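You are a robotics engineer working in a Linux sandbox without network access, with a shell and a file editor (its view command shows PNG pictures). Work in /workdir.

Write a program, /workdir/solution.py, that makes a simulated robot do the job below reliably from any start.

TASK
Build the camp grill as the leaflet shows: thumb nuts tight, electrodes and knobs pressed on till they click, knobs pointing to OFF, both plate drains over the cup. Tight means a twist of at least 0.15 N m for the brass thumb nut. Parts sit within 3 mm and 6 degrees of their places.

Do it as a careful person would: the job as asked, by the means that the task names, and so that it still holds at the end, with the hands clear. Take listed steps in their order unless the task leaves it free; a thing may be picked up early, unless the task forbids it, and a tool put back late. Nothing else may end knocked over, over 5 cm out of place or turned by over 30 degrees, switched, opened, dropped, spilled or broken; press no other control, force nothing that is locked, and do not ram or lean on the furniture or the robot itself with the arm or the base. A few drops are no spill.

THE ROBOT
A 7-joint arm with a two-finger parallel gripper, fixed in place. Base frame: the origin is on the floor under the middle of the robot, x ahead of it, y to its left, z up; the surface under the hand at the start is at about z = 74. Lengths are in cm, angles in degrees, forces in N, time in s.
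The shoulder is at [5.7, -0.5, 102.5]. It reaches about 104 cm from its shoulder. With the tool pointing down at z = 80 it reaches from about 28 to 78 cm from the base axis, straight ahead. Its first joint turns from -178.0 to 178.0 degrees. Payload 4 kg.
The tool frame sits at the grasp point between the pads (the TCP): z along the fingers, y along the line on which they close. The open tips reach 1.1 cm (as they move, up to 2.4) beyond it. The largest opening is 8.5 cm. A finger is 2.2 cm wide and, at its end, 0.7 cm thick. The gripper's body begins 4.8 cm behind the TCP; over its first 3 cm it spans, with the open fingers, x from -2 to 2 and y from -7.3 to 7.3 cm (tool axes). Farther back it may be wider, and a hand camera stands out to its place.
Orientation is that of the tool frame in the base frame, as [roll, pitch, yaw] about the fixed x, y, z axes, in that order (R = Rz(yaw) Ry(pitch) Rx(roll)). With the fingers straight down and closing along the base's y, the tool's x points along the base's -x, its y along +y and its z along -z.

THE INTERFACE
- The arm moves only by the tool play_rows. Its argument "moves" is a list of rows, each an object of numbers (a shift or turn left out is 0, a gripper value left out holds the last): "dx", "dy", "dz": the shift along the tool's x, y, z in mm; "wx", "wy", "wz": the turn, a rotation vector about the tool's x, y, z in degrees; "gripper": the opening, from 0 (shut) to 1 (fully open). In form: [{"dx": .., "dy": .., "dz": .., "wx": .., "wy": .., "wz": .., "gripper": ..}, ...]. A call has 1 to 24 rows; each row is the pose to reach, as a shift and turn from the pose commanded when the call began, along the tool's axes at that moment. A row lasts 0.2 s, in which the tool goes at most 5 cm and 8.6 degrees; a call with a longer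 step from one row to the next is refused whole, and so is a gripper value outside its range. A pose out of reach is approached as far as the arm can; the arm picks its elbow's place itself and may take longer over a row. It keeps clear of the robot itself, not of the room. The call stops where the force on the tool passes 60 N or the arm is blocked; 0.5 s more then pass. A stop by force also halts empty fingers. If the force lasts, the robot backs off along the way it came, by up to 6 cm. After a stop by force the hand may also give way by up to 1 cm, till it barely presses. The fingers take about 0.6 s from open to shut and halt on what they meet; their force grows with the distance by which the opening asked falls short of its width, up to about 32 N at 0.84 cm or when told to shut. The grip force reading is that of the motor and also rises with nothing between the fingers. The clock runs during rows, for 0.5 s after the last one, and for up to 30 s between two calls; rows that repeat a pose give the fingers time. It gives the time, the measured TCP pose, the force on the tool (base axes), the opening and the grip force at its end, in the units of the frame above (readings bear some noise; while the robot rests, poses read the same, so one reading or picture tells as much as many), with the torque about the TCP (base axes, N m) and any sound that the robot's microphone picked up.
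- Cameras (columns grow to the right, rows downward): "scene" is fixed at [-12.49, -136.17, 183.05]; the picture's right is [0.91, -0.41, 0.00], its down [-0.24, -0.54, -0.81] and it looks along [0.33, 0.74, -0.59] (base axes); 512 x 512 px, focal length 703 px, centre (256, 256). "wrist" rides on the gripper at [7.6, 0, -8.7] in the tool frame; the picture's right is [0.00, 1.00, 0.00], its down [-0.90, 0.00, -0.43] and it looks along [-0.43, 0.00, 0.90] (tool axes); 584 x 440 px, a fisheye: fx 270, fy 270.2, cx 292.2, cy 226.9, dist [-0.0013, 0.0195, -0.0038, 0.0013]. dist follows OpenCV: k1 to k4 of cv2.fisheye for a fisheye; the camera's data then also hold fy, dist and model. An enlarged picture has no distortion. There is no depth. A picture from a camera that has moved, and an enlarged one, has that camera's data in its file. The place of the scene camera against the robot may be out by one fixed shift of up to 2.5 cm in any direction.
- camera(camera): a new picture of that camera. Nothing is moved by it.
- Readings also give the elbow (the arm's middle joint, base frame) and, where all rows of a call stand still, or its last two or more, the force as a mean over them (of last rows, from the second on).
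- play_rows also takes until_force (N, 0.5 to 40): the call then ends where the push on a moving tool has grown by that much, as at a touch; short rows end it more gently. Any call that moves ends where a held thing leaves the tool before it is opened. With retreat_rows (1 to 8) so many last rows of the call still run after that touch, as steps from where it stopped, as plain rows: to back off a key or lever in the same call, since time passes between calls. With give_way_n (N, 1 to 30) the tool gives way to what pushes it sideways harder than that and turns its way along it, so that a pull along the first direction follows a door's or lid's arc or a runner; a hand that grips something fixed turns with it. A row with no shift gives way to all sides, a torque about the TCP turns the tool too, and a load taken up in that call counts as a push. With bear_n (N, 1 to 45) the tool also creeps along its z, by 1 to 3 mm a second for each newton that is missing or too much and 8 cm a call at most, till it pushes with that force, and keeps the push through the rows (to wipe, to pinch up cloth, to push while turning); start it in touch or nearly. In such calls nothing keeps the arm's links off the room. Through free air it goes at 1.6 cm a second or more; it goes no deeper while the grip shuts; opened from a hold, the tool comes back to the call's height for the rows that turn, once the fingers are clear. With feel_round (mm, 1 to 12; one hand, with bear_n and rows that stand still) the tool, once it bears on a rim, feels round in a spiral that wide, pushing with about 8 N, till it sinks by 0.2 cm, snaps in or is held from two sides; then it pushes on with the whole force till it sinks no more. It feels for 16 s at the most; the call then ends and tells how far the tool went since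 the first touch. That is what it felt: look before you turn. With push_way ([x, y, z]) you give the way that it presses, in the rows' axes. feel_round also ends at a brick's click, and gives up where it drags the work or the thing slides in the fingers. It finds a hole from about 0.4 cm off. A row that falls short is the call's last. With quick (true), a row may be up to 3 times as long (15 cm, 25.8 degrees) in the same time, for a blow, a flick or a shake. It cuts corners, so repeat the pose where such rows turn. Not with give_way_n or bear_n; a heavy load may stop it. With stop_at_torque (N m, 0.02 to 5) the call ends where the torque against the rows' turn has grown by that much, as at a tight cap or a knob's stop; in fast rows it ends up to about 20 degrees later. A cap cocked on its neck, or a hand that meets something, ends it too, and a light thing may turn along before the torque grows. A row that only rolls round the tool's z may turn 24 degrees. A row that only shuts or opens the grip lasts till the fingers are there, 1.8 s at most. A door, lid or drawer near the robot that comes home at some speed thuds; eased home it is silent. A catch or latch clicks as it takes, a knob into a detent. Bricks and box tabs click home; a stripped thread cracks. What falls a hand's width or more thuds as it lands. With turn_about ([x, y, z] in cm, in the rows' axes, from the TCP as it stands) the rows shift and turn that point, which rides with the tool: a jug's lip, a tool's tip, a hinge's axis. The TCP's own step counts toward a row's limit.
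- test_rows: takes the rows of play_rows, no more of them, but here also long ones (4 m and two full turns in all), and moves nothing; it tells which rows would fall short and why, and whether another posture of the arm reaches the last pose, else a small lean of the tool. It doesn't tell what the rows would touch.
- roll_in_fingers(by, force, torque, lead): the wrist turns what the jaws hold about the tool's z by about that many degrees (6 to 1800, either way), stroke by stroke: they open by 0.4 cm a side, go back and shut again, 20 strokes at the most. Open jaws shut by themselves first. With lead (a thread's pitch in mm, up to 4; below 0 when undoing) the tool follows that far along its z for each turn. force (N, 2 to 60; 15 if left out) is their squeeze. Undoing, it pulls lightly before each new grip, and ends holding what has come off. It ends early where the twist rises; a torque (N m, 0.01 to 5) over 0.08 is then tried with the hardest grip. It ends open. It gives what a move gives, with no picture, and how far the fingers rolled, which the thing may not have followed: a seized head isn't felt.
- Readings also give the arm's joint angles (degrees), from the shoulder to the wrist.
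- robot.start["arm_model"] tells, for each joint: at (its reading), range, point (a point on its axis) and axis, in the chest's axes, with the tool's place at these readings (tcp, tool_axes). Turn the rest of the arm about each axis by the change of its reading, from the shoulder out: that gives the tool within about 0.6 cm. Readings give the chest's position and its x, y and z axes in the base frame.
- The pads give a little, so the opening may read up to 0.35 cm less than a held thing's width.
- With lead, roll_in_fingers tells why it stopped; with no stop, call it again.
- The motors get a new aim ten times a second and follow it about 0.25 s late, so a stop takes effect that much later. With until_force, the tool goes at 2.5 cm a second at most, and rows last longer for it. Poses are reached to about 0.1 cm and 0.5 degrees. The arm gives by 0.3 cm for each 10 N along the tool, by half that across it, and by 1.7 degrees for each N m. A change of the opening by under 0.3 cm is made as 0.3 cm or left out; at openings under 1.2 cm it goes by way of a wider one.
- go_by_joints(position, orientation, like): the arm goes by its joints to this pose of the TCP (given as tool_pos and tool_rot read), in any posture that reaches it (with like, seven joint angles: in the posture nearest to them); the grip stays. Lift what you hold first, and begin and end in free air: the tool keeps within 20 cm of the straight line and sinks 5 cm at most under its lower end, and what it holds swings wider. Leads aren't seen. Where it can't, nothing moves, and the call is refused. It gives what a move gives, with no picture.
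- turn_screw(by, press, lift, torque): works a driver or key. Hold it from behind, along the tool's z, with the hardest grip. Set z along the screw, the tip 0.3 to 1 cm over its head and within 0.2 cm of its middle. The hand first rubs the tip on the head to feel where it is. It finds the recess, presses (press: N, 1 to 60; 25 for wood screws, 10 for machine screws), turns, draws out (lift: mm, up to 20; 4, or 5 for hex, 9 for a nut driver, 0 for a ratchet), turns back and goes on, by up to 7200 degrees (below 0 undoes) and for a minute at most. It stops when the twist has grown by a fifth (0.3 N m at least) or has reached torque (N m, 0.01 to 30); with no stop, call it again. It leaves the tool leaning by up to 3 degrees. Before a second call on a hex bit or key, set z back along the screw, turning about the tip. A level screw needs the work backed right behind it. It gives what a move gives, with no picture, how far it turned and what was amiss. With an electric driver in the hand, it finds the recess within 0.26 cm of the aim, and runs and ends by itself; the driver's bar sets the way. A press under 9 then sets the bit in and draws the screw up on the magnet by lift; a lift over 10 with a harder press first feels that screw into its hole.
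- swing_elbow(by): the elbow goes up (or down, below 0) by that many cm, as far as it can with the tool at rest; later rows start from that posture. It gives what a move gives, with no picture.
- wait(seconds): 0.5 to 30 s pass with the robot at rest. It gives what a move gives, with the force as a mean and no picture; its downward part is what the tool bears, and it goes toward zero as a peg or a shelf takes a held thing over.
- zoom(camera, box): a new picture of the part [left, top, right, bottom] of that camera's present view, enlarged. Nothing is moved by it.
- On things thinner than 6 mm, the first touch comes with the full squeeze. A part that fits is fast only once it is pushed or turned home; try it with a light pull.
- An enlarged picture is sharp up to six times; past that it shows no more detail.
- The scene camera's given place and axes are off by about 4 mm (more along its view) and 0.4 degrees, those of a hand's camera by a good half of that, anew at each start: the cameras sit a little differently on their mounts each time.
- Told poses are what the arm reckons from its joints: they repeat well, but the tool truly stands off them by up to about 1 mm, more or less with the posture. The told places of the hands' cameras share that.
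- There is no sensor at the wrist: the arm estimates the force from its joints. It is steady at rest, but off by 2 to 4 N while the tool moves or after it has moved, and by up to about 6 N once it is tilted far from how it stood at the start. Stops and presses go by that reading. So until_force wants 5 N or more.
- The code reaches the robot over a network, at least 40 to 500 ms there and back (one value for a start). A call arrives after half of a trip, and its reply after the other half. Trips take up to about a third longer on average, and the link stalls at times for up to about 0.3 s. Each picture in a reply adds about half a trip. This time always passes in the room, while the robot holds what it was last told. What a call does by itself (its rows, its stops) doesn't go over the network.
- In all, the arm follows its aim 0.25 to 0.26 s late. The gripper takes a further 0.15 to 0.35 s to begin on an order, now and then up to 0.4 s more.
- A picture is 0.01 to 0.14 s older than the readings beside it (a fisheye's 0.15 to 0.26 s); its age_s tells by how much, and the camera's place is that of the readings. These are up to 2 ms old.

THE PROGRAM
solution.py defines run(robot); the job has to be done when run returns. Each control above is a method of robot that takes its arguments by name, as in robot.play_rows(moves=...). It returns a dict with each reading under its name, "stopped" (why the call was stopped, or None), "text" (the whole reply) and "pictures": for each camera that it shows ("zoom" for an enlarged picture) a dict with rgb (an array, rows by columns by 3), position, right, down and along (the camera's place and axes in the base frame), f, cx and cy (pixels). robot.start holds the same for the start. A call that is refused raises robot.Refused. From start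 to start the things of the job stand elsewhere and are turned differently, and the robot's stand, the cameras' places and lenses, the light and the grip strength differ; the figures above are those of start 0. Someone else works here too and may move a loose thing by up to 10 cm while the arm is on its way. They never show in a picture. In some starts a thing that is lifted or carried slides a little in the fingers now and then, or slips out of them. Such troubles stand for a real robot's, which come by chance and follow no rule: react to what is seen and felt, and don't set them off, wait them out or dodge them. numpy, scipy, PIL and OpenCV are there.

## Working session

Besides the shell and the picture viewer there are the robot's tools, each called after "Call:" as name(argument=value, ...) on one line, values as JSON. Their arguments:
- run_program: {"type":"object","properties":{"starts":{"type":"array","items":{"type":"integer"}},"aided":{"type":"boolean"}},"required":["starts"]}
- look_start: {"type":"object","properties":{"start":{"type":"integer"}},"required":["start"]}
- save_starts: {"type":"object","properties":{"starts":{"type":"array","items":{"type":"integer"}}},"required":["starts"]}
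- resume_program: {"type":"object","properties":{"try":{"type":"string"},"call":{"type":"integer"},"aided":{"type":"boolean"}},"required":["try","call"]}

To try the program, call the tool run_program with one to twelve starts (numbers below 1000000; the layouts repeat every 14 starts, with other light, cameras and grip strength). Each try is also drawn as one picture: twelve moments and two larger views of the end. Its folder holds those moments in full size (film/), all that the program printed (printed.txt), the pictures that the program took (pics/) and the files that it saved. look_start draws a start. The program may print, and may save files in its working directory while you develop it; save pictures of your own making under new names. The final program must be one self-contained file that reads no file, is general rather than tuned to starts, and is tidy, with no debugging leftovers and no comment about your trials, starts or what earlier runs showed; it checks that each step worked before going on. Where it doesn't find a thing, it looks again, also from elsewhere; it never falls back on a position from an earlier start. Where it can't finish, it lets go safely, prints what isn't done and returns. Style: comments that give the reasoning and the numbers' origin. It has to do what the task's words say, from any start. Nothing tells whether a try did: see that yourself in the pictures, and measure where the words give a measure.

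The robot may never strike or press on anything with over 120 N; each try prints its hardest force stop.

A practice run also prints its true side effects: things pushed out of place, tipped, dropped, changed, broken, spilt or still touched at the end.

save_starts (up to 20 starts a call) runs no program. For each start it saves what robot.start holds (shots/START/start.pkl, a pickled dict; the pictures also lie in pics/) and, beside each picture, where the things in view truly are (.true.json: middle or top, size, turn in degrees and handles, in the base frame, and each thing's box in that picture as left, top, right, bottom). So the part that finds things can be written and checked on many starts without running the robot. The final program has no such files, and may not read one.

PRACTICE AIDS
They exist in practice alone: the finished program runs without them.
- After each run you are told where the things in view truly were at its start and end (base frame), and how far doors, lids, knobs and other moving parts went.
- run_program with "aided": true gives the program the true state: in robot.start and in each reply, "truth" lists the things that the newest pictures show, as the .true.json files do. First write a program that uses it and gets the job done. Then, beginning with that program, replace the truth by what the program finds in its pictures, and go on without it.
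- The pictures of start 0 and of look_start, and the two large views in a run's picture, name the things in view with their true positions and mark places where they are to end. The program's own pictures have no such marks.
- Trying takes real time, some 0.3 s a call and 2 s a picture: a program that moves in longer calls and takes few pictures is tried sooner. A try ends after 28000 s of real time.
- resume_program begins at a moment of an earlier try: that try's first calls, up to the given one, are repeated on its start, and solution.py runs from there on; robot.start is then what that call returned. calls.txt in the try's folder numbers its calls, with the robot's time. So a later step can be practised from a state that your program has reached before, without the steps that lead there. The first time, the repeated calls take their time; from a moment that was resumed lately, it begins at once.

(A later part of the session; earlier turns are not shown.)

```bash
cd /workdir && cat src/c_arm.py src/d_finder.py
```

```text
# ---------------------------------------------------------------- the arm

class Trouble(Exception):
    """A step did not work out; the caller may look again and retry."""


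class Kinematics:
    """The arm as two links in an upright plane with the elbow up, used to plan only poses that it can take."""

    def __init__(self, start):
        model = start['arm_model']
        chest = pose(np.array(start['chest axes']).T, start['chest position'])
        points, axes = apply(chest, model['point']), unit(np.array(model['axis']) @ chest[:3, :3].T)
        self.limits = np.array(model['range'])
        self.column = points[0] * [1, 1, 0]
        self.shoulder = self.column + points[1, 2] * EZ
        self.upper, self.fore = abs((points[3] - points[1]) @ axes[2]), abs((points[5] - points[3]) @ axes[4])
        self.hand = abs((apply(chest, model['tcp']) - points[5]) @ axes[6])

    def polar(self, T):
        """A tool pose as bearing, radius and height about the first joint, lean (2) and the camera's heading.

        Straight lines in these numbers go round the robot and never cross the last joint's end stop.
        """
        bearing = heading(T[:3, 3] - self.column)
        R = rot(EZ, -bearing) @ T[:3, :3]
        lean = align(-EZ, R[:, 2])
        radius = np.linalg.norm((T[:3, 3] - self.column)[:2])
        return np.array([bearing, radius, T[2, 3], *rotvec(lean)[:2], heading(lean.T @ R[:, 0])])

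    def from_polar(self, v):
        lean = Rotation.from_rotvec([v[3], v[4], 0], degrees=True).as_matrix()
        return pose(rot(EZ, v[0]) @ lean @ hand_down(v[5]), self.column + v[1] * towards(v[0]) + v[2] * EZ)

    def joints(self, T):
        """The joint angles for a tool pose, or None where the wrist is out of the links' reach."""
        wrist = T[:3, 3] - self.hand * T[:3, 2] - self.shoulder
        span = np.linalg.norm(wrist)
        if not abs(self.upper - self.fore) < span < self.upper + self.fore:
            return None
        elbow = np.degrees(np.arccos((span ** 2 - self.upper ** 2 - self.fore ** 2) / (2 * self.upper * self.fore)))
        shoulder = angle(wrist, EZ) - np.degrees(np.arccos((span ** 2 + self.upper ** 2 - self.fore ** 2) / (2 * self.upper * span)))
        R = (rot(EZ, heading(wrist)) @ rot(EY, shoulder + elbow)).T @ T[:3, :3]
        return np.array([heading(wrist), shoulder, 0, elbow, -heading(R[:, 2]), angle(R[:, 2], EZ), heading(R[2])])

    def ease(self, T):
        """How many degrees the tightest joint has left; the elbow should also stay bent by 15 degrees, and ahead of the shoulder."""
        joints = self.joints(T)
        if joints is None:
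            return -99.0
        turn = self.polar(T)[5]
        joints[6] = turn + wrap(joints[6] - turn)
        # The arm may hold its elbow out sideways, which takes up some of the last joint's range.
        return min(np.min([joints - self.limits[:, 0], self.limits[:, 1] - joints] - 8 * np.eye(7)[6]),
                   joints[1], joints[3] - 15, 100 - abs(joints[4]), 176 - abs(turn))


class Arm:
    """Moves and pictures in terms of the pads' true pose, which is the told one times a fixed offset."""

    def __init__(self, robot):
        self.robot = robot
        self.model = Kinematics(robot.start)
        self.offset, self.mount = np.eye(4), np.eye(4)
        self.holding = 0.0  # the width of what is held
        self.clicked = False
        self.read(robot.start)
        self.lens = Picture(robot.start['pictures']['wrist'])
        self.camera = inv(self.told) @ self.lens.told

    def read(self, reply, aim=None):
        self.reply = reply
        self.told = pose(Rotation.from_euler('xyz', reply['tool_rot'], degrees=True).as_matrix(), reply['tool_pos'])
        self.width = reply['grip_width']
        self.clicked |= any(line.startswith('heard') and ('snap' in line or 'click' in line) for line in reply['text'].splitlines())
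        # Rows count from the pose last commanded, which differs from the one read while something pushes on the hand.
        self.aim = self.pose if aim is None else aim

    @property
    def pose(self):
        return self.told @ self.offset

    def play(self, poses, opening=None, **options):
        moves = []
        for T in poses:
            step = self.offset @ inv(self.aim) @ T @ inv(self.offset)
            moves.append(dict(zip(('dx', 'dy', 'dz', 'wx', 'wy', 'wz'), np.r_[10 * step[:3, 3], rotvec(step)].round(4).tolist())))
            if opening is not None:
                moves[-1]['gripper'] = float(np.clip(opening / FULL_OPENING, 0, 1))
        reply = self.robot.play_rows(moves=moves, **options)
        self.read(reply, None if reply['stopped'] or 'out of reach' in reply['text'] or 'bear_n' in options else poses[-1])
        if self.holding and ('left the tool' in reply['text'] or self.width < 0.4 * self.holding):
            self.holding = 0.0
            raise Trouble('it slipped out of the fingers')
        return reply

    def follow(self, path, speed=1.0, opening=None, strict=True):
        """Goes through free air along finely spaced poses, gathering and losing speed over three rows."""
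        # A row may be 5 cm and 8.6 degrees long; a tenth is kept in hand for the arm's own errors.
        rows = np.cumsum([0] + [max(np.linalg.norm((b - a)[:3, 3]) / 4.5, np.linalg.norm(rotvec(inv(a) @ b)) / 7.6) / speed + 1e-6
                                for a, b in zip(path, path[1:])])
        for part in np.array_split(np.arange(len(path) - 1), int(rows[-1] // 17) + 1):
            start, end = rows[part[0]], rows[part[-1] + 1]
            count = next(n for n in range(1, 99) if sum(min(1, (i + 1) / 3, (n - i) / 3) for i in range(n)) >= end - start)
            steps = np.cumsum([min(1, (i + 1) / 3, (count - i) / 3) for i in range(count)])
            places = np.interp(start + steps / steps[-1] * (end - start), rows, np.arange(len(path)))
            poses = [between(path[int(x)], path[min(int(x) + 1, len(path) - 1)], x % 1) for x in places]
            reply = self.play(poses + poses[-1:] * int(end == rows[-1]), opening)
            if reply['stopped'] or (strict and 'out of reach' in reply['text']):
                raise Trouble(f"the arm was stopped on its way: {reply['stopped'] or 'out of reach'}")
        # The joints stick and slip by some 0.4 mm about the command, anew in each move, so only a share of a small error lasts.
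        self.aim = between(self.aim, self.pose, 0.4 if near(self.aim, self.pose, 0.25, 1) else 1)

    def go(self, T, speed=1.0, strict=True):
        self.follow([between(self.aim, T, t) for t in np.linspace(0, 1, 25)], speed, strict=strict)

    def push(self, T, force, pace):
        """Goes straight on, by `pace` cm a row, till the push has grown by `force`."""
        start = self.aim
        count = int(np.clip(max(np.linalg.norm((T - start)[:3, 3]) / pace, np.linalg.norm(rotvec(inv(start) @ T)) / 6) + 1, 1, 23))
        stopped = self.play([between(start, T, (i + 1) / count) for i in range(count)], until_force=force)['stopped']
        if stopped:  # the command then lies on the line, as far along as the tool got
            way = (T - start)[:3, 3]
            self.aim = between(start, T, (self.pose - start)[:3, 3] @ way / (way @ way + 1e-4))
        return stopped

    def touch(self, T, force=6.0, pace=0.45):
        """Goes straight on till something is in the way; returns by how many cm it fell short.

        The force reading wanders by 4 N, so a stop counts only if a second push gets no further.
        """
        way, short = unit((T - self.pose)[:3, 3]), np.inf
        while True:
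            stopped = self.push(T, force, pace)
            before, short = short, float((T - self.pose)[:3, 3] @ way)
            if not stopped or short < 0.12 or before - short < 0.12:
                return short
            pace = min(pace, 0.2)

    def grip(self, opening):
        self.holding = 0.0
        self.play([self.aim], opening)

    def raise_elbow(self):
        """The arm lets its elbow drift sideways as the hand rolls; upright, it has the reach that was planned for."""
        if abs(self.reply['joint angles'][2]) > 25:
            self.read(self.robot.swing_elbow(by=30))

    def reset(self, T):
        """Goes to a pose by the joints, which brings the elbow back into the upright plane."""
        told = T @ inv(self.offset)
        self.read(self.robot.go_by_joints(position=told[:3, 3].tolist(), like=self.model.joints(told).tolist(),
                                          orientation=Rotation.from_matrix(told[:3, :3]).as_euler('xyz', degrees=True).tolist()))

    def look(self, points=None):
        """A wrist picture, enlarged round these points if there are any."""
        if points is None:
            data = self.robot.camera(camera='wrist')['pictures']['wrist']
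        else:
            self.lens.told, self.lens.mount = self.told @ self.camera, self.mount
            pixels, size = self.lens.pixel(points), np.array(self.lens.rgb.shape[1::-1])
            low, high = (np.clip(x, 0.12 * size, 0.88 * size) for x in (pixels.min(0), pixels.max(0)))
            half = np.maximum((high - low) / 2 + 6, size / 12)  # more than six times shows no more detail
            box = np.r_[np.maximum((low + high) / 2 - half, 0), np.minimum((low + high) / 2 + half, size)]
            data = self.robot.zoom(camera='wrist', box=box.tolist())['pictures']['zoom']
        picture = Picture(data, self.mount)
        picture.blockers = [(hand_shape(round(self.width, 1)), self.pose, 0.08)]
        return picture


# ---------------------------------------------------------------- finding things by colour, in views laid flat

def ramp(x, low, high):
    return np.clip((x - low) / (high - low), 0, 1)


def outline_of(picture, solids, T):
    """A mask of the pixels that these solids cover."""
    mask = np.zeros(picture.rgb.shape[:2], np.uint8)
    for solid in solids:
        ends = solid.corners[:, None], solid.corners[None]
        points = np.concatenate([(ends[0] + (ends[1] - ends[0]) * t).reshape(-1, 3) for t in (0.25, 0.5, 1)]) \
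            if len(solid.corners) <= 12 else solid.corners
        cv2.fillConvexPoly(mask, cv2.convexHull(picture.pixel(apply(T, points)).clip(-3000, 3000).astype(np.int32)), 1)
    return mask


def covered_by(picture, shape, T, margin):
    """A mask of the pixels within a margin of those of a shape's solids that are wholly ahead of the camera."""
    ahead = [solid for solid in shape.solids if apply(inv(picture.pose) @ T, solid.corners)[:, 2].min() > 0.5]
    return cv2.dilate(outline_of(picture, ahead, T), np.ones((2 * margin + 1,) * 2)) > 0


def log_colours(picture):
    r, g, b = np.log(picture.rgb.astype(np.float32) + 3).transpose(2, 0, 1)
    return g, r - g, b - g


def wood_colour(pictures):
    """The table's colour: that of the lighter half of all warm pixels, as the floor is of a darker wood."""
    g, red, blue = np.concatenate([np.reshape(log_colours(p), (3, -1))[:, ::7] for p in pictures], axis=1)
    warm = (red - blue > 0.45) & (blue < -0.25)
    warm &= g >= np.median(g[warm])
    return np.median([g[warm], red[warm], blue[warm]], axis=1)


def colours_of(picture, shown, wood):
    """Each pixel's share in a few colour classes, judged against the table's wood so that light and cast drop out.

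    In logarithms against that wood, anything grey has 0.4 more blue and 0.2 less red than green,
    the box's paint 0.45 less red, brass 0.2 to 0.6 less blue, and the black plates 1.1 less of all.
    """
    g, red, blue = (a - float(b) for a, b in zip(log_colours(picture), wood))
    weight = (shown & (abs(red) < 0.08) & (abs(blue) < 0.1)) * np.exp(5 * g).clip(0, 1.5)
    near = [cv2.blur(cv2.blur(x, (81, 81)), (81, 81)) for x in (weight * g, weight)]
    light = g - near[0] / (near[1] + 0.02)
    detail = g - cv2.blur(g, (11, 11))
    neutral, brass, dim = ramp(blue, 0.13, 0.28), ramp(-blue, 0.07, 0.22) * ramp(-red, -0.3, -0.2), ramp(-light, 0.4, 0.75)
    green = ramp(-red, 0.28, 0.38) * ramp(-blue, -0.5, -0.4)
    return {'wood': (1 - neutral) * (1 - brass) * (1 - dim) * ramp(-red, -0.16, -0.08), 'brass': brass, 'green': green,
            'neutral': neutral * (1 - green), 'grey': neutral * (1 - green) * (1 - dim), 'dark': dim * ramp(blue, 0.05, 0.2) * (1 - green),
            'white': neutral * ramp(light, -0.1, 0.12), 'red': ramp(red, 0.12, 0.35),
            'hole': ramp(-detail, 0.15, 0.5), 'shine': ramp(detail, 0.05, 0.3) * ramp(blue, 0.05, 0.2), 'brightness': g}


def patch(x0, x1, y0, y1, count=4):
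    return np.array([(x, y) for x in np.linspace(x0, x1, count) for y in np.linspace(y0, y1, count)])


def frame(x, y0, y1):
    return np.array([p for p in patch(-x, x, y0, y1, 7) if abs(p[0]) == x or p[1] in (y0, y1)])


def ring(r, y=0.0):
    return circle(0, y, 0, r, 12)[:, :2]


def flanks(x, y0, y1):
    return np.array([(s * x, y) for s in (-1, 1) for y in np.linspace(y0, y1, 8)])


def rails(half, *ys):
    return np.array([(x, y) for x in np.linspace(-half, half, 12) for y in ys])


# How each thing looks from above: the height at which to lay the views flat, the step of the search (cm, degrees),
# and regions of its own frame with the colour that they show (~ for "anything but"). The first one holds the origin.
LOOKS = {
    'box': (5.0, 1.0, 6, [('neutral', patch(-13, 13, -4, 10)), ('green', patch(-14, -4, -11.5, -7)), ('green', patch(4, 14, -11.5, -7))]),
    'leaflet': (0.3, 0.5, 3, [('grey', rails(20, 0.5)), ('grey', patch(-19, 19, 1, 9, 7)), ('~neutral', rails(20, -0.9))]),
    'plate': (2.0, 0.75, 6, [('dark', patch(-6.9, 6.9, -7.6, 8.8, 7)), ('~dark', frame(8.9, -9.6, 10.8))]),
    'tent': (1.4, 0.5, 10, [('neutral', patch(-2, 2, -4.3, 4.3)), ('dark', patch(-2, 2, -4.3, 4.3)), ('~neutral', frame(3.2, -5.7, 5.7))]),
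    'knob': (2.7, 0.25, 10, [('neutral', patch(-1, 1, -1, 0.1)), ('red', patch(-0.1, 0.1, 0.55, 0.9, 2)), ('dark', patch(-0.2, 0.2, -1.3, 0, 3)),
                             ('grey', flanks(1.15, -0.5, 0.5))]),
    'burner': (1.7, 0.25, 4, [('neutral', patch(-0.3, 0.3, -5.5, 6.6, 9)), ('~neutral', flanks(1.8, -6, 6.5)), ('~neutral', patch(0, 0, 8, 8.5, 2))]),
    'cup': (3.5, 0.25, 10, [('neutral', patch(-2.4, 2.4, -1.5, 1.5)), ('~neutral', frame(3.6, -2.7, 2.7)), ('shine', frame(2.66, -1.76, 1.76))]),
    'full rack': (8.55, 0.25, 2, [('shine', rails(4.3, 0)), ('shine', rails(4.3, RACK_PITCH)), ('shine', rails(7.2, -RACK_PITCH)),
                               ('~shine', rails(4.3, -4.4, -2.6, -0.9, 0.9, 2.6, 4.4)), ('~shine', flanks(7, 0, 0))]),
    'back guard': (8.55, 0.25, 2, [('shine', rails(7.2, 0)), ('~shine', rails(7.2, -0.9, 0.9))]),
    'side guard': (8.55, 0.25, 3, [('shine', rails(4.3, 0)), ('~shine', rails(4.3, -0.9, 0.9)), ('~shine', flanks(7, -0.1, 0.1))]),
    'block': (1.8, 0.25, 5, [('wood', patch(-1.2, 1.2, -1.2, 1.2)), ('hole', ring(0.12) + (BLOCK_HOLE_X, 0)), ('hole', ring(0.12) - (BLOCK_HOLE_X, 0)),
                             ('wood', frame(3.5, -1.3, 1.3))]),
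    'nut': (1.7, 0.25, 360, [('brass', ring(0.7)), ('~brass', ring(2.2)), ('~neutral', ring(0.8))]),
    'electrode': (0.9, 0.25, 15, [('white', patch(-0.3, 0.3, 0.25, 1.5)), ('~neutral', flanks(1.3, -1, 2)), ('neutral', patch(0, 0, -0.8, -0.2, 3)),
                                  ('~white', ring(2.6, 0.5))]),
}
CELL = 0.25


class Overview:
    """Wrist pictures of a stretch of the table, from which things are picked out one by one."""

    def __init__(self, pictures, low, high, level, wood):
        self.pictures, self.low, self.level = pictures, np.array(low[:2], float), level
        self.size = np.ceil(np.subtract(high[:2], low[:2])).astype(int)
        self.shown = []
        for picture in pictures:
            rows, columns = np.indices(picture.rgb.shape[:2])
            # A fisheye picture is black beyond about 64 degrees from its axis.
            shown = np.hypot(columns - picture.centre[0], rows - picture.centre[1]) < (9 if picture.dist is None else 1.08) * picture.focal[0]
            for shape, T, _ in picture.blockers:
                shown &= ~covered_by(picture, shape, T, 3)
            self.shown.append(shown)
            picture.colours = colours_of(picture, shown, wood)
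        self.area = np.ones(self.size * round(1 / CELL), bool)

    def remove(self, thing):
        """Blanks a thing that is accounted for, so that no other is found in its place."""
        for picture, shown in zip(self.pictures, self.shown):
            picture.blockers.append((thing.shape, thing.pose, 0))
            covered = cv2.findNonZero(outline_of(picture, thing.shape.solids, thing.pose))
            if covered is not None:
                shown &= cv2.dilate(cv2.fillConvexPoly(np.zeros(shown.shape, np.uint8), cv2.convexHull(covered), 1), np.ones((5, 5))) == 0

    def flat(self, names, height):
        """Maps (x by y) of these colours at a height over the table; near and steep views count most."""
        x, y = np.meshgrid(*(a + 0.5 + np.arange(n) for a, n in zip(self.low, self.size)), indexing='ij')
        points = np.stack([x, y, np.full(x.shape, self.level + height)], -1)
        maps, total = {name: 0 for name in names}, 1e-4
        for picture, shown in zip(self.pictures, self.shown):
            pixels, weight = (cv2.resize(a.astype(np.float32), self.area.shape[::-1]) for a in
                              (picture.pixel(points), (40 / np.linalg.norm(points - picture.eye, axis=-1)) ** 8))
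            weight = weight * picture.inside(pixels, 2) * (sample(shown.astype(np.uint8), pixels) > 0)
            total = total + weight
            maps = {name: maps[name] + weight * sample(picture.colours[name], pixels) for name in names}
        return {name: (maps[name] / total * self.area).astype(np.float32) for name in names}

    def table(self):
        """The corners of the rectangle round the large, light, even stretches of wood."""
        maps = self.flat(['wood', 'brightness'], 0)
        step = cv2.morphologyEx(cv2.blur(maps['brightness'], (3, 3)), cv2.MORPH_GRADIENT, np.ones((5, 5)))
        wood = cv2.morphologyEx(((maps['wood'] > 0.6) & (step < 0.15)).astype(np.uint8), cv2.MORPH_OPEN, np.ones((9, 9)))
        _, labels, stats, _ = cv2.connectedComponentsWithStats(wood)
        large = 1 + np.flatnonzero(stats[1:, cv2.CC_STAT_AREA] > 0.1 * stats[1:, cv2.CC_STAT_AREA].max())
        bright = np.array([np.percentile(maps['brightness'][labels == i], 80) for i in large])
        large = large[bright > bright.max() - 0.3]
        corners = cv2.boxPoints(cv2.minAreaRect(cv2.findNonZero(np.isin(labels, large).astype(np.uint8))))
        return self.low + CELL * corners[:, ::-1]

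    def keep_to(self, corners):
        cells = np.rint((corners - self.low) / CELL)[:, ::-1].astype(np.int32)
        self.area = cv2.fillConvexPoly(np.zeros(self.area.shape, np.uint8), cells, 1) > 0

    def bare_places(self):
        """Points, 2 cm apart, round which the table is plain wood for 3 cm."""
        maps = self.flat(['wood', 'brightness'], 0)
        step = cv2.morphologyEx(cv2.blur(maps['brightness'], (3, 3)), cv2.MORPH_GRADIENT, np.ones((5, 5)))
        plain = cv2.erode(((maps['wood'] > 0.7) & (step < 0.11)).astype(np.uint8), np.ones((25, 25)))
        return lifted(self.low + 8 * CELL * np.argwhere(plain[::8, ::8]), self.level)

    def candidates(self, look, most):
        """The best places for a look, as (score, pose on the table)."""
        height, step, turn, regions = LOOKS[look]
        maps = self.flat({name.lstrip('~') for name, _ in regions}, height)
        stride = round(step / CELL)
        seeds = cv2.blur(maps[regions[0][0]], (5, 5))[::stride, ::stride]
        if look == 'block':
            seeds = seeds * cv2.dilate(maps['hole'], np.ones((19, 19)))
        places = np.argwhere(seeds > 0.25 * seeds.max() + 0.01) * stride
        if not len(places):
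            return []
        yaws = np.arange(0, 360, turn)
        scores = np.ones((len(places), len(yaws)), np.float32)
        for name, points in regions:
            offsets = np.array([points @ rot(EZ, yaw)[:2, :2].T for yaw in yaws]) / CELL
            live = np.nonzero(scores > 0.3 * scores.max())
            mean = np.concatenate([sample(maps[name.lstrip('~')], (places[i, None] + offsets[j])[..., ::-1]).mean(1) for i, j in
                                   zip(*(np.array_split(k, 1 + len(k) // 30000) for k in live))])
            kept = scores[live] * (1 - mean if name[0] == '~' else mean)
            scores[:] = 0
            scores[live] = kept
            if not kept.any():
                return []
        best, found = scores.max(1), []
        while len(found) < most and best.max() > 0:
            i = best.argmax()
            found.append((float(best[i]), flat_pose(*(self.low + CELL * (places[i] + 0.5)), self.level, yaws[scores[i].argmax()])))
            apart = (places - places[i]) * CELL @ found[-1][1][:2, :2]
            best[(np.abs(apart) < np.abs(regions[0][1]).max(0) + 1.8).all(1)] = 0
        return found


# ---------------------------------------------------------------- from a likely place to a thing with a pose

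class Thing:
    def __init__(self, kind, T):
        self.kind, self.shape, self.pose = kind, SHAPES[kind], T
        self.placed = False
        self.fallen = False  # it may lie any way

    @property
    def middle(self):
        return apply(self.pose, self.shape.middle)

    @property
    def corners(self):
        return apply(self.pose, self.shape.corners)

    def freedom(self, shift, turn):
        """How it may be off while it rests: burners also slope and roll a little; guards lean 3 degrees, and slide in their slots."""
        own = {'burner': [(0, 0, 0.06, 0, 0, 0), (0, 0, 0, 2, 0, 0), (0, 0, 0, 0, 4, 0)],
               'guard': [(0, -0.21, 0, 3, 0, 0), (0.6, 0, 0, 0, 0, 0)]}.get(self.kind.split()[-1], np.zeros((0, 6)))
        return np.r_[on_table(shift, turn), in_axes(self.pose, own)]


def in_axes(T, twists):
    return (np.reshape(twists, (-1, 2, 3)) @ T[:3, :3].T).reshape(-1, 6)


LYING = pose(rot(EX, -90), (0, 0, 0.65))  # an electrode on its side, pin along y
HALF_TURNS = [flat_pose(0, 0, 0, yaw) for yaw in (0, 180)]
IN_RACK = [('rack', np.eye(4))] + [(kind, flat_pose(0, i * RACK_PITCH, RACK_FLOOR))
                                   for i, kind in ((-1, 'back guard'), (0, 'side guard'), (1, 'side guard'))]

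# What a look may turn out to be: kinds with their poses in the look's frame.
READINGS = {
    'plate': [(kind, flat_pose(0, 0.6, 0, yaw) @ flat_pose(0, -0.6, 0)) for kind in ('flat plate', 'ribbed plate') for yaw in (0, 90, 180, 270)],
    'full rack': [('full rack', turn) for turn in HALF_TURNS],
    'back guard': [('back guard', flat_pose(0, 0, RACK_FLOOR))],
    'side guard': [('side guard', flat_pose(0, 0, RACK_FLOOR))],
    'burner': [('burner', flat_pose(0, 0.3, 0) @ turn @ rest) for turn in HALF_TURNS for rest in (flat_pose(0, 0, 0.9), pose(rot(EX, 4), (0, 0, 1.5)))],
    'nut': [('nut', flat_pose(0, 0, 0, yaw)) for yaw in (0, 30)],
    'electrode': [('electrode', flat_pose(0, 0.9, 0) @ turn @ flat_pose(0, -0.9, 0) @ LYING) for turn in HALF_TURNS],
}
# How far a look's place and turn may be off (cm, degrees): long things slide along their look.
VAGUE = {'box': (0.8, 3), 'leaflet': (1.5, 2), 'plate': (0.6, 3), 'burner': (0.7, 2), 'full rack': (0.7, 2), 'nut': (0.3, 12),
         'knob': (0.3, 12), 'electrode': (0.3, 10)}
OUTLINE = {'plate': lambda p: (np.abs(p[:, 2] - 1.3) > 0.25) | (np.abs(p[:, 0]) > 6.2) | (p[:, 1] < -7)}  # all but the faint ribs


def lifted(points, z):
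    return np.c_[points, np.full(len(points), z)]


# Small spots that tell a thing's front from its back, and the plates apart: drain lip, brass ring, pointer, shank.
SIGNS = {
    'flat plate': [('dark', lifted(patch(5.3, 6.7, -9.2, -8.7), 1.12))],
    'ribbed plate': [('dark', lifted(patch(-6.7, -5.3, -9.2, -8.7), 1.12))],
    'burner': [('~neutral', lifted(patch(-0.2, 0.2, -6.8, -6.45), 0.92)), ('neutral', lifted(flanks(0.7, 4.4, 6.4), 0.22))],
    'knob': [('red', lifted(patch(-0.08, 0.08, 0.55, 0.95), 2.77))],
    'electrode': [('neutral', lifted(patch(-0.1, 0.1, -0.34, -0.34), -0.6)), ('neutral', lifted(patch(-0.1, 0.1, -0.34, -0.34), -0.9)),
                  ('~neutral', lifted(flanks(0.35, -0.1, -0.1), 2.5))],
}


def signs_shown(thing, pictures, signs=SIGNS):
    """A factor from 0.2 to 1 for each of the thing's signs; a sign that no picture shows counts half."""
    factor = 1.0
    for name, spots in signs.get(thing.kind, ()):
        seen, points = [0.5], apply(thing.pose, spots)
        for picture in pictures:
            pixels = picture.pixel(points)
            free = picture.inside(pixels) & ~picture.blocked(points) & ~thing.shape.hides(spots, apply(inv(thing.pose), picture.eye))
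            seen += list(sample(picture.colours[name.lstrip('~')], pixels[None])[0][free])
        factor *= 0.2 + 0.8 * (1 - np.mean(seen) if name[0] == '~' else np.mean(seen))
    if 'plate' in thing.kind:
        # The ribs are faint: from afar a fifth of their edges show, against a thirtieth by chance on the flat plate.
        ribs = ramp(support([Edges(SHAPES['ribbed plate'], thing.pose, p, 0, 900, lambda q: ~OUTLINE['plate'](q)) for p in pictures[:3]]), 0.04, 0.13)
        factor *= 0.3 + 0.7 * (ribs if thing.kind == 'ribbed plate' else 1 - ribs)
    return factor


def best_views(pictures, thing, most):
    middle = thing.middle[None]
    views = [p for p in pictures if p.inside(p.pixel(middle), 8)[0] and not p.blocked(middle)[0]]
    return sorted(views, key=lambda p: np.linalg.norm(p.eye - middle))[:most]


def recognise(overview, look, count):
    """The best `count` things with this look, by their colours and by how their edges fit, each with its score."""
    found = []
    for colour, T in overview.candidates(look, count + 2):
        if len(found) >= count and colour < 0.5 * found[count - 1][2]:
            break
        tried = []
        for kind, rest in READINGS.get(look, [(look, np.eye(4))]):
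            thing = Thing(kind, T @ rest)
            views = best_views(overview.pictures, thing, 4)
            thing.pose, shown = fit(thing.shape, thing.pose, views[:3], thing.freedom(*VAGUE.get(look, (0.4, 5))), keep=OUTLINE.get(look))
            tried.append((shown * signs_shown(thing, views), thing))
        shown, thing = max(tried, key=lambda x: x[0])
        found.append((shown * np.sqrt(colour), thing, colour))
    chosen = []
    for score, thing, _ in sorted(found, key=lambda x: -x[0]):
        if all(np.linalg.norm((thing.middle - other.middle)[:2]) > 1.5 for _, other in chosen):
            chosen.append((score, thing))
    return chosen[:count]
```

```bash
cd /workdir && cat src/e_world.py src/f_plans.py
```

```text
# ---------------------------------------------------------------- what stands where, and what the hand may touch

def cloud(shape, spacing):
    """Points all over a shape, from the lines between the corners of each solid."""
    points = []
    for solid in shape.solids:
        corners = solid.corners[::1 + len(solid.corners) // 40]
        shares = np.linspace(0, 1, int(2 * solid.radius / spacing) + 2)[:, None, None, None]
        points.append((corners[:, None] * shares + corners[None] * (1 - shares)).reshape(-1, 3))
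    points = np.concatenate(points)
    cells, first = np.unique(np.floor(points / spacing), axis=0, return_index=True)
    return np.r_[points[first], shape.corners]


@functools.lru_cache(64)
def finger_cloud(opening):
    return cloud(Shape(hand_shape(opening).solids[1:], (), 5.0), 0.45)


@functools.lru_cache(16)
def thing_cloud(kind):
    return cloud(SHAPES[kind], 1.5)


WRIST_CLOUD = cloud(WRIST, 1.5)


class Relief:
    """The height of everything on the table, as maps in which the things are grown sideways by a few margins."""
    CELL, LOW, SIZE = 0.2, np.array([-60.0, -120.0]), (950, 1200)
    MARGINS = (0.8, 0.4, 0.0)

    def __init__(self, things, level):
        self.level = level
        heights = np.full(self.SIZE, level, np.float32)
        for thing in things:
            for solid in thing.shape.solids:
                cells = (apply(thing.pose, solid.corners)[:, :2] - self.LOW) / self.CELL
                (i0, j0), (i1, j1) = np.clip([cells.min(0), cells.max(0) + 2], 0, self.SIZE).astype(int)
                normals = solid.planes[:, :3] @ thing.pose[:3, :3].T
                room = (normals @ thing.pose[:3, 3] - solid.planes[:, 3] + 0.03
                        - (self.LOW + self.CELL * np.mgrid[i0:i1, j0:j1].transpose(1, 2, 0)) @ normals[:, :2].T)
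                slope = np.where(np.abs(normals[:, 2]) < 1e-4, 1e-4, normals[:, 2])
                top, bottom = (room / slope)[..., slope > 0].min(-1), (room / slope)[..., slope < 0].max(-1)
                heights[i0:i1, j0:j1] = np.maximum(heights[i0:i1, j0:j1], np.where(top > bottom, top, level))
        self.maps = {margin: cv2.dilate(heights, cv2.getStructuringElement(cv2.MORPH_ELLIPSE, (2 * round(margin / self.CELL) + 1,) * 2))
                     for margin in (*self.MARGINS, 1.6)}

    def above(self, points, margin):
        """How far the lowest of these points is above what lies under it."""
        i, j = np.clip(np.rint((points[:, :2] - self.LOW) / self.CELL), 0, np.subtract(self.SIZE, 1)).astype(int).T
        return float((points[:, 2] - self.maps[margin][i, j]).min())

    def room(self, T, opening):
        """The margin that the fingers have round them at this pose, or None where the hand would touch."""
        wrist = apply(T, WRIST_CLOUD)
        # The low wooden stands, up to 2 cm high, may be missing from the maps.
        if wrist[:, 2].min() > self.level + 2 and self.above(wrist, 0.8) > 0.2:
            fingers = apply(T, finger_cloud(round(opening, 1)))
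            return next((margin for margin in self.MARGINS if self.above(fingers, margin) > -0.02), None)


# What is on the table besides the box, the large things first: they are found most surely, and hide the others.
KIT = {'leaflet': 1, 'flat plate': 1, 'ribbed plate': 1, 'back guard': 1, 'side guard': 2, 'tent': 2, 'knob': 2, 'burner': 2, 'cup': 1,
       'block': 1, 'nut': 2, 'electrode': 2}
GUARDS = ('back guard', 'side guard')
# Under these scores, about a third of what the thing itself gets, a find is taken for clutter.
LIKELY = collections.defaultdict(lambda: 0.18, {'full rack': 0.06, 'side guard': 0.25, 'back guard': 0.25, 'knob': 0.1, 'cup': 0.08, 'nut': 0.12,
                                                'electrode': 0.06})


class World:
    def __init__(self, box, wood, overview):
        self.box, self.level, self.wood = box, box.pose[2, 3], wood
        self.things = [box]
        self.misses = []  # places where a part was thought to be and was not
        self.table = overview.table()
        overview.keep_to(self.table)
        self.bare = overview.bare_places()

    def all(self, kind):
        return [thing for thing in self.things if thing.kind == kind]

    def loose(self, kinds):
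        return [thing for thing in self.things if thing.kind in kinds and not thing.placed]

    def lacks(self, kind):
        return KIT[kind] - len(self.all(kind))

    def doubt(self, thing):
        return sum(np.linalg.norm(thing.middle - miss) < 1.5 for miss in self.misses)

    def on_table(self, points, margin):
        """Which points lie over the table, were it larger by a margin."""
        sides = self.table[[1, 3]] - self.table[0]
        return (np.abs((points[..., :2] - self.table.mean(0)) @ unit(sides).T) < np.linalg.norm(sides, axis=1) / 2 + margin).all(-1)

    def relief(self, *without):
        return Relief([thing for thing in self.things if thing not in without], self.level)

    def take_stock(self, overview):
        """Adds to the list those of the missing things that an overview shows."""
        overview.keep_to(self.table)
        for thing in self.things:
            if thing.kind not in ('rack', 'cradle'):
                overview.remove(thing)
        for kind in filter(self.lacks, KIT):
            look = 'plate' if 'plate' in kind else 'full rack' if kind == 'back guard' and self.lacks('side guard') == 2 else kind
            found = recognise(overview, look, (2 if look == 'plate' else self.lacks(kind)) + bool(self.misses))
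            for score, thing in sorted(((score * 0.6 ** self.doubt(thing), thing) for score, thing in found), key=lambda x: -x[0]):
                log('found', thing.kind, thing.pose[:2, 3], heading(thing.pose[:3, 0]), score)
                if score > LIKELY[look] and self.lacks(kind if look == 'full rack' else thing.kind):
                    overview.remove(thing)
                    if look == 'full rack':
                        self.things = [t for t in self.things if t.kind != 'rack'] + [Thing(part, thing.pose @ T) for part, T in IN_RACK]
                    else:
                        self.things.append(thing)


def lowered(path, relief, points, load):
    """The same way, no higher than need be, lest a slip end in a long fall. 4 cm still clears any loose part that is not on the maps."""
    heights = np.array([T[2, 3] for T in path])
    spare = [0] + [min(relief.above(apply(T, points), 1.6) - 1.7, apply(T, load)[:, 2].min() - relief.level - 4) for T in path[1:-1]] + [0]
    steps = np.arange(len(path))
    needed = (heights - spare - 0.8 * np.abs(steps[:, None] - steps)).max(1)  # with ramps up to what is high
    return [shifted(T, by * EZ) for T, by in zip(path, np.minimum(needed - heights, 0))]


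def route(model, relief, start, goal, opening, load):
    """Finely spaced poses from start to goal: up, round the robot and down, as low and as direct as is clear.

    load holds the points of a carried thing in the tool frame.
    """
    a, b = model.polar(start), model.polar(goal)
    points = np.r_[WRIST_CLOUD, finger_cloud(round(opening, 1))[::6], load]
    # Near its ends the way may be as tight as the ends themselves are.
    ends = [(T, min(1.5, relief.above(apply(T, points), 1.6)) - 0.1) for T in (start, goal)]
    far = max(a[1], b[1])
    radii = [far] + [r for r in (far - 3, 64, 52, 42) if 40 < r < far]
    for rise, radius in sorted(itertools.product((0, 1.5, 3, 6, 10, 15, 22), radii), key=lambda x: x[0] + (far - x[1]) / 2):
        tops = [np.r_[v[0], min(v[1], radius), max(a[2], b[2]) + rise, v[3:]] for v in (a, b)]
        for top in tops:
            top[3:5] *= 1 if radius > min(60, far - 1) else 0.4
        stops = [a, *tops, b]
        path = [start] + [model.from_polar(u + (v - u) * t) for u, v in zip(stops, stops[1:])
                          for t in np.linspace(0, 1, int(np.abs((v - u) / [2, 1.5, 1.5, 3, 3, 6]).max()) + 2)[1:]]
        path = lowered(path, relief, points, load) if len(load) else path
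        least = min(0, model.ease(start), model.ease(goal)) - 1
        if all(model.ease(T) > least and relief.above(apply(T, points), 1.6) >
               min([1.5] + [gap for end, gap in ends if np.linalg.norm((T - end)[:2, 3]) < 1]) for T in path):
            return path
    raise Trouble('there is no clear way')


# ---------------------------------------------------------------- grasps, and the moves that take a thing to its place

class Grasp:
    """A tool pose in a thing's frame, on a part of it that is `width` across. `cost` ranks it among the others."""

    def __init__(self, point, camera_heading, lean, width, lowest, cost=0.0, rest=np.eye(4), final=True, roll=0.0, slack=0.9):
        # A lean turns the tool about the closing line, above 0 with the camera up. The pads' lowest corner comes down
        # to `lowest`, and the stretch of the pads that lies at the point's height is centred on the point.
        R = hand_down(camera_heading) @ rot(EY, lean)
        end, ahead = tip(width), towards(camera_heading)
        outline = np.array([(-1.1, 0, end - PAD_LENGTH), (-1.1, 0, end), (1.1, 0, end), (1.1, 0, end - PAD_LENGTH)]) @ R.T
        outline = np.linspace(outline, np.roll(outline, -1, axis=0), 80).reshape(-1, 3)
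        lift = lowest - outline[:, 2].min()
        along = outline[np.abs(outline[:, 2] + lift - point[2]) < 0.03] @ ahead
        place = np.array([point[0], point[1], lift]) - (along.min() + along.max()) / 2 * ahead
        self.pose = inv(rest) @ turned(pose(R, place), rot(ahead, roll), np.array(point))
        self.width, self.final, self.roll = width, final, abs(roll)
        self.gap = width + slack  # the opening on the way in and out
        self.cost = cost + abs(lean) / 10 + abs(roll) / 3


def plate_grasps(s):
    """A side wall is pinched down to the plate's floor, abreast of its weight. The inner one is free only for the first plate."""
    walls = [((-s * 7.4, 0.6, 1.9), 90, 0), ((s * 7.4, 0.6, 1.9), 90, 6)] + [((0, 9.35, 1.9), 0, 10)] * (s > 0)  # ribs run up to the back wall
    return [Grasp(point, way + turn, lean, 0.35, 1.1, cost + abs(lean) / 10)
            for point, way, cost in walls for turn in (0, 180) for lean in (0, 10, -10, 20, 30)]


def guard_grasps():
    return [Grasp((-lean / 15, 0, 7.0), 0, lean, 0.3, 6.0, abs(lean) / 30, slack=1.9) for lean in (0, 15, -15, 30, 40)]


# Grasps that are not `final` cannot set the part into the grill; they serve to fetch it from afar or to turn it.
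GRASPS = {
    'burner': [Grasp((0, y, 0), way, lean, 1.8, lowest, cost + (y < -1) * 2 + (way < 0) * 2, roll=roll) for y in (-0.9, -3) for way in (90, -90)
               for lean in (0, -12, 12, -25, 25) for roll, lowest, cost in ((0, -0.65, 0), (0, -0.4, 1), (-6, -0.4, 1), (6, -0.4, 1))],
    'nut': [Grasp((0, 0, 1.5), 0, 0, 2.15, 0.95)] + [Grasp((0, 0, 1.3), 0, lean, 2.15, 0.3, final=False) for lean in (-15, 15, 30, 42, 54)],
    # Lying, the electrode is taken from over its pin, so that the hand is still above it once it stands.
    'electrode': [Grasp((0, y, 0.65), -90 * np.sign(lean), lean, 1.3, 0.12, cost - abs(lean) / 10, LYING)
                  for lean, y, cost in ((-40, 1.2, 1), (-35, 1.25, 1.5), (50, 1.05, 1), (57, 1.05, 1.5))] +
                 [Grasp((0, 0.85, 0.65), way, lean, 1.3, 0.15, 0, LYING, False) for way in (90, -90) for lean in (0, -15, 15, 30, 42)] +
                 [Grasp((0, 0, 1.0), 0, lean, 1.3, 0.3) for lean in (0, 12, 24)] +
                 [Grasp((0, 0.85, 0.65), way, 0, 1.3, 0.35, 0, LYING, False, roll) for way in (90, -90) for roll in (-10, 10)],
    'tent': [Grasp((0, y, 0.7), 90, lean, 4.82, lowest, abs(y) / 2 + cost, slack=slack) for y in (0, -1.6, 1.6) for lean in (0, -12, 15, 30)
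             for lowest, slack, cost in ((0.15, 1.0, 0), (0.4, 0.6, 4))],
    'knob': [Grasp((0, -0.1, 2.3), way, lean, 1.14, 1.78, final=abs(lean) < 20) for way in (90, -90) for lean in (0, 15, 30)] +
            [Grasp((0, 0, 0.6), way, lean, 3.82, 0.15, 2, final=False) for way in range(0, 360, 45) for lean in (0, 20, 35, 48)],
    'cup': [Grasp((0, 0, 3.0), 90, lean, 5.6, 2.3) for lean in (0, 12)] +
           [Grasp((0, 0, 2.5), way, lean, width, 1.5, 1, final=False) for way, width in ((90, 5.6), (0, 3.8)) for lean in (0, 20, 35, 48)],
    'flat plate': plate_grasps(1), 'ribbed plate': plate_grasps(-1),
    'back guard': guard_grasps(), 'side guard': guard_grasps(),
    # One of the rack's outer cheeks, with the pads' tips stopping short of the guard behind it.
    'rack': [Grasp((x, y, 1.4), 90, lean, 1.6, 0.15) for x in (-4, 4) for lean, y in ((30, -5.15), (42, -5.3))],
}
# How many turns about its own z leave a thing the same.
TWINS = {'nut': 6, 'electrode': 24, 'tent': 2, 'cup': 2, 'back guard': 2, 'side guard': 2, 'rack': 2}
HOVER = 7.0

# One pick and place. `base` is the box or the wooden block where the part ends up in one of them, and None on the table.
Move = collections.namedtuple('Move', 'grasp start end base')


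def effort(model, relief, tool, opening):
    """What it costs to have the hand at a pose, for being near things or near the joints' limits; infinite where it cannot be."""
    ease = min(model.ease(tool), model.ease(shifted(tool, HOVER * EZ)))
    room = relief.room(tool, opening) if ease > 0 else None
    return np.inf if room is None else 4 * (0.8 - room) + max(0, 25 - ease) / 6 + abs(model.polar(tool)[5]) / 300


def holds(model, relief, kind, place, final=False, fallen=False):
    """For each grasp that works on a thing at this place: its cost there, and the twin of the pose that goes with it."""
    count, found = TWINS.get(kind, 1), {}
    # A guard has 4 degrees of play in its rack and its clips; leaning it by 3 lets the arm reach 2 cm further.
    place, leans = (upright(place), (0, -3, 3)) if kind in GUARDS and angle(place[:3, 2], EZ) < 8 else (place, (0,))
    twins = [(place @ pose(rot(EZ, 360 * k / count) @ rot(EX, lean)), abs(lean)) for k in range(count) for lean in leans]
    for index, grasp in enumerate(GRASPS[kind]):
        for T, extra in twins if grasp.final or not final else ():
            tool = T @ grasp.pose
            roll = abs(angle(tool[:3, 1], EZ) - 90)
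            if tool[2, 2] < 0.1 if fallen else roll < grasp.roll + 7.5 and tool[2, 2] < -0.5:
                cost = grasp.cost / 2 + extra + effort(model, relief, tool, grasp.gap) + fallen * roll / 15
                if cost < found.get(index, (np.inf,))[0]:
                    found[index] = cost, T
    return found


def bare_spots(world, model, relief, thing):
    """Three places in easy reach where the table is free for a thing and for the fingers round it."""
    reach, spots = np.linalg.norm((world.bare - model.column)[:, :2], axis=1), []
    for spot in world.bare[np.argsort(np.abs(reach - 56) + 0.15 * np.linalg.norm(world.bare - thing.middle, axis=1))]:
        round_it = np.concatenate([circle(*spot[:2], world.level + 0.1, r) for r in np.arange(0, thing.shape.radius + 3, 1.5)])
        if len(spots) < 3 and all(np.linalg.norm(spot - other) > 9 for other in spots) and relief.above(round_it, 1.6) > 0:
            spots.append(spot)
    return spots


def resting_places(world, model, relief, thing):
    """Where a thing may be set down on its way, to be taken afresh: on the table, or an electrode in the block."""
    rest = LYING if thing.kind == 'electrode' else flat_pose(0, 0, -thing.shape.corners[:, 2].min())
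    spots = [] if thing.kind in GUARDS else bare_spots(world, model, relief, thing)
    places = [(flat_pose(*spot, heading(spot - model.column) + yaw) @ rest, None) for spot in spots for yaw in range(0, 360, 45)]
    # Slanting pads reach a little below the electrode's shoulder, so it is left to sink the last bit by itself.
    holes = [(stand.pose @ flat_pose(x, 0, BLOCK_TOP + 0.5), stand) for stand in world.all('block') for x in (-BLOCK_HOLE_X, BLOCK_HOLE_X)]
    return places + [(T, stand) for T, stand in holes if thing.kind == 'electrode' and relief.above(T[None, :3, 3], 0.4) > 0]


def plan(world, model, thing, goal):
    """The cheapest chain of moves that brings a thing to its goal, as (cost, moves); each move costs 6 by itself."""
    relief = world.relief(thing)
    here, there = holds(model, relief, thing.kind, thing.pose, fallen=thing.fallen), holds(model, relief, thing.kind, goal, True)

    def joined(so_far, taken, set_down, base):
        cost, i = min(((taken[i][0] + set_down[i][0] + 6, i) for i in taken if i in set_down), default=(np.inf, None))
        return so_far[0] + cost, [] if i is None else so_far[1] + [Move(GRASPS[thing.kind][i], taken[i][1], set_down[i][1], base)]

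    def cheapest(chains):
        return min(chains, key=lambda chain: chain[0])

    best = joined((0, []), here, there, world.box)
    if best[0] > 13 and here and there:
        stops = [(holds(model, relief, thing.kind, T), base) for T, base in resting_places(world, model, relief, thing)]
        once = [joined((0, []), here, *stop) for stop in stops]
        twice = [cheapest(joined(chain, before[0], *stop) for chain, before in zip(once, stops)) for stop in stops]
        best = cheapest([best] + [joined(chain, stop[0], there, world.box) for chain, stop in zip(once + twice, stops * 2)])
    return best if np.isfinite(best[0]) else (np.inf, [])


def pair_up(world, model, places):
    """Pairs the loose parts of a step with its open places, as (cost, part, index of the place); 99 stands for no way."""
    loose = world.loose(dict(places))
    costs = {(thing, i): min(99, plan(world, model, thing, world.box.pose @ T)[0])
             for thing in loose for i, (kind, T) in enumerate(places) if thing.kind == kind}
    pairings = [[(costs.get((thing, i), 999), thing, i) for i, thing in enumerate(order)] for order in itertools.permutations(loose, len(places))]
    return sorted(min(pairings, key=lambda pairs: sum(pair[0] for pair in pairs)), key=lambda pair: pair[0])


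def nearer_place(world, model, rack, guards):
    """The shortest clear slide of the rack after which the hand reaches all of its guards, as a move."""
    relief = world.relief(rack, *guards)
    here = holds(model, relief, 'rack', rack.pose)
    points = np.concatenate([apply(thing.pose, thing_cloud(thing.kind)) for thing in [rack] + guards]) + 0.1 * EZ
    home = heading(model.column - rack.middle)
    slides = itertools.product(range(6, 27, 2), range(-75, 76, 15), range(-45, 46, 15))
    for far, way, turn in sorted(slides, key=lambda x: x[0] + abs(x[2]) / 4 + abs(x[1]) / 50):
        T = shifted(turned(rack.pose, rot(EZ, turn), rack.middle), far * towards(home + way))
        if all(any(model.ease(shifted(T @ inv(rack.pose) @ upright(guard.pose) @ half @ grasp.pose, HOVER * EZ)) > 0
                   for grasp in GRASPS[guard.kind][:3] for half in HALF_TURNS) for guard in guards[::-1]) and \
                all(relief.above(apply(between(rack.pose, T, t) @ inv(rack.pose), points), 1.6) > 0 for t in np.linspace(0.3, 1, 8)):
            there = holds(model, relief, 'rack', T)
            for i in sorted(here, key=lambda i: here[i][0]):
                if i in there:
                    return Move(GRASPS['rack'][i], here[i][1], T @ inv(rack.pose) @ here[i][1], None)
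    raise Trouble('the rack cannot be brought into reach')


# The leaflet's steps 2 to 9: the parts of each, with their poses in the box's frame.
STEPS = {
    'burners on their studs': [('burner', flat_pose(s * BURNER_X, STUD_Y - TAB_HOLE_Y, BURNER_Z)) for s in (-1, 1)],
    'thumb nuts tight': [('nut', flat_pose(s * BURNER_X, STUD_Y, BURNER_Z + 0.2)) for s in (-1, 1)],
    'electrodes clicked in': [('electrode', flat_pose(s * SOCKET_X, SOCKET_Y, SOCKET_TOP)) for s in (-1, 1)],
    'heat tents on their saddles': [('tent', flat_pose(s * BURNER_X, 0.11, SADDLE_TOP)) for s in (-1, 1)],
    'knobs clicked on at OFF': [('knob', flat_pose(s * STEM_X, STEM_Y, DECK_TOP + 0.53)) for s in (-1, 1)],
    'drip cup in its recess': [('cup', flat_pose(0, RECESS_Y, RECESS_FLOOR))],
    'plates draining over the cup': [(kind, flat_pose(s * 7.7, 2.08, RIM_TOP - 0.8)) for kind, s in (('flat plate', -1), ('ribbed plate', 1))],
    'wind guards in their clips': [('back guard', flat_pose(0, BACK_SLOT_Y, CLIP_FLOOR))] +
                                  [('side guard', flat_pose(s * SIDE_SLOT_X, SIDE_SLOT_Y, CLIP_FLOOR, 90)) for s in (-1, 1)],
}
```

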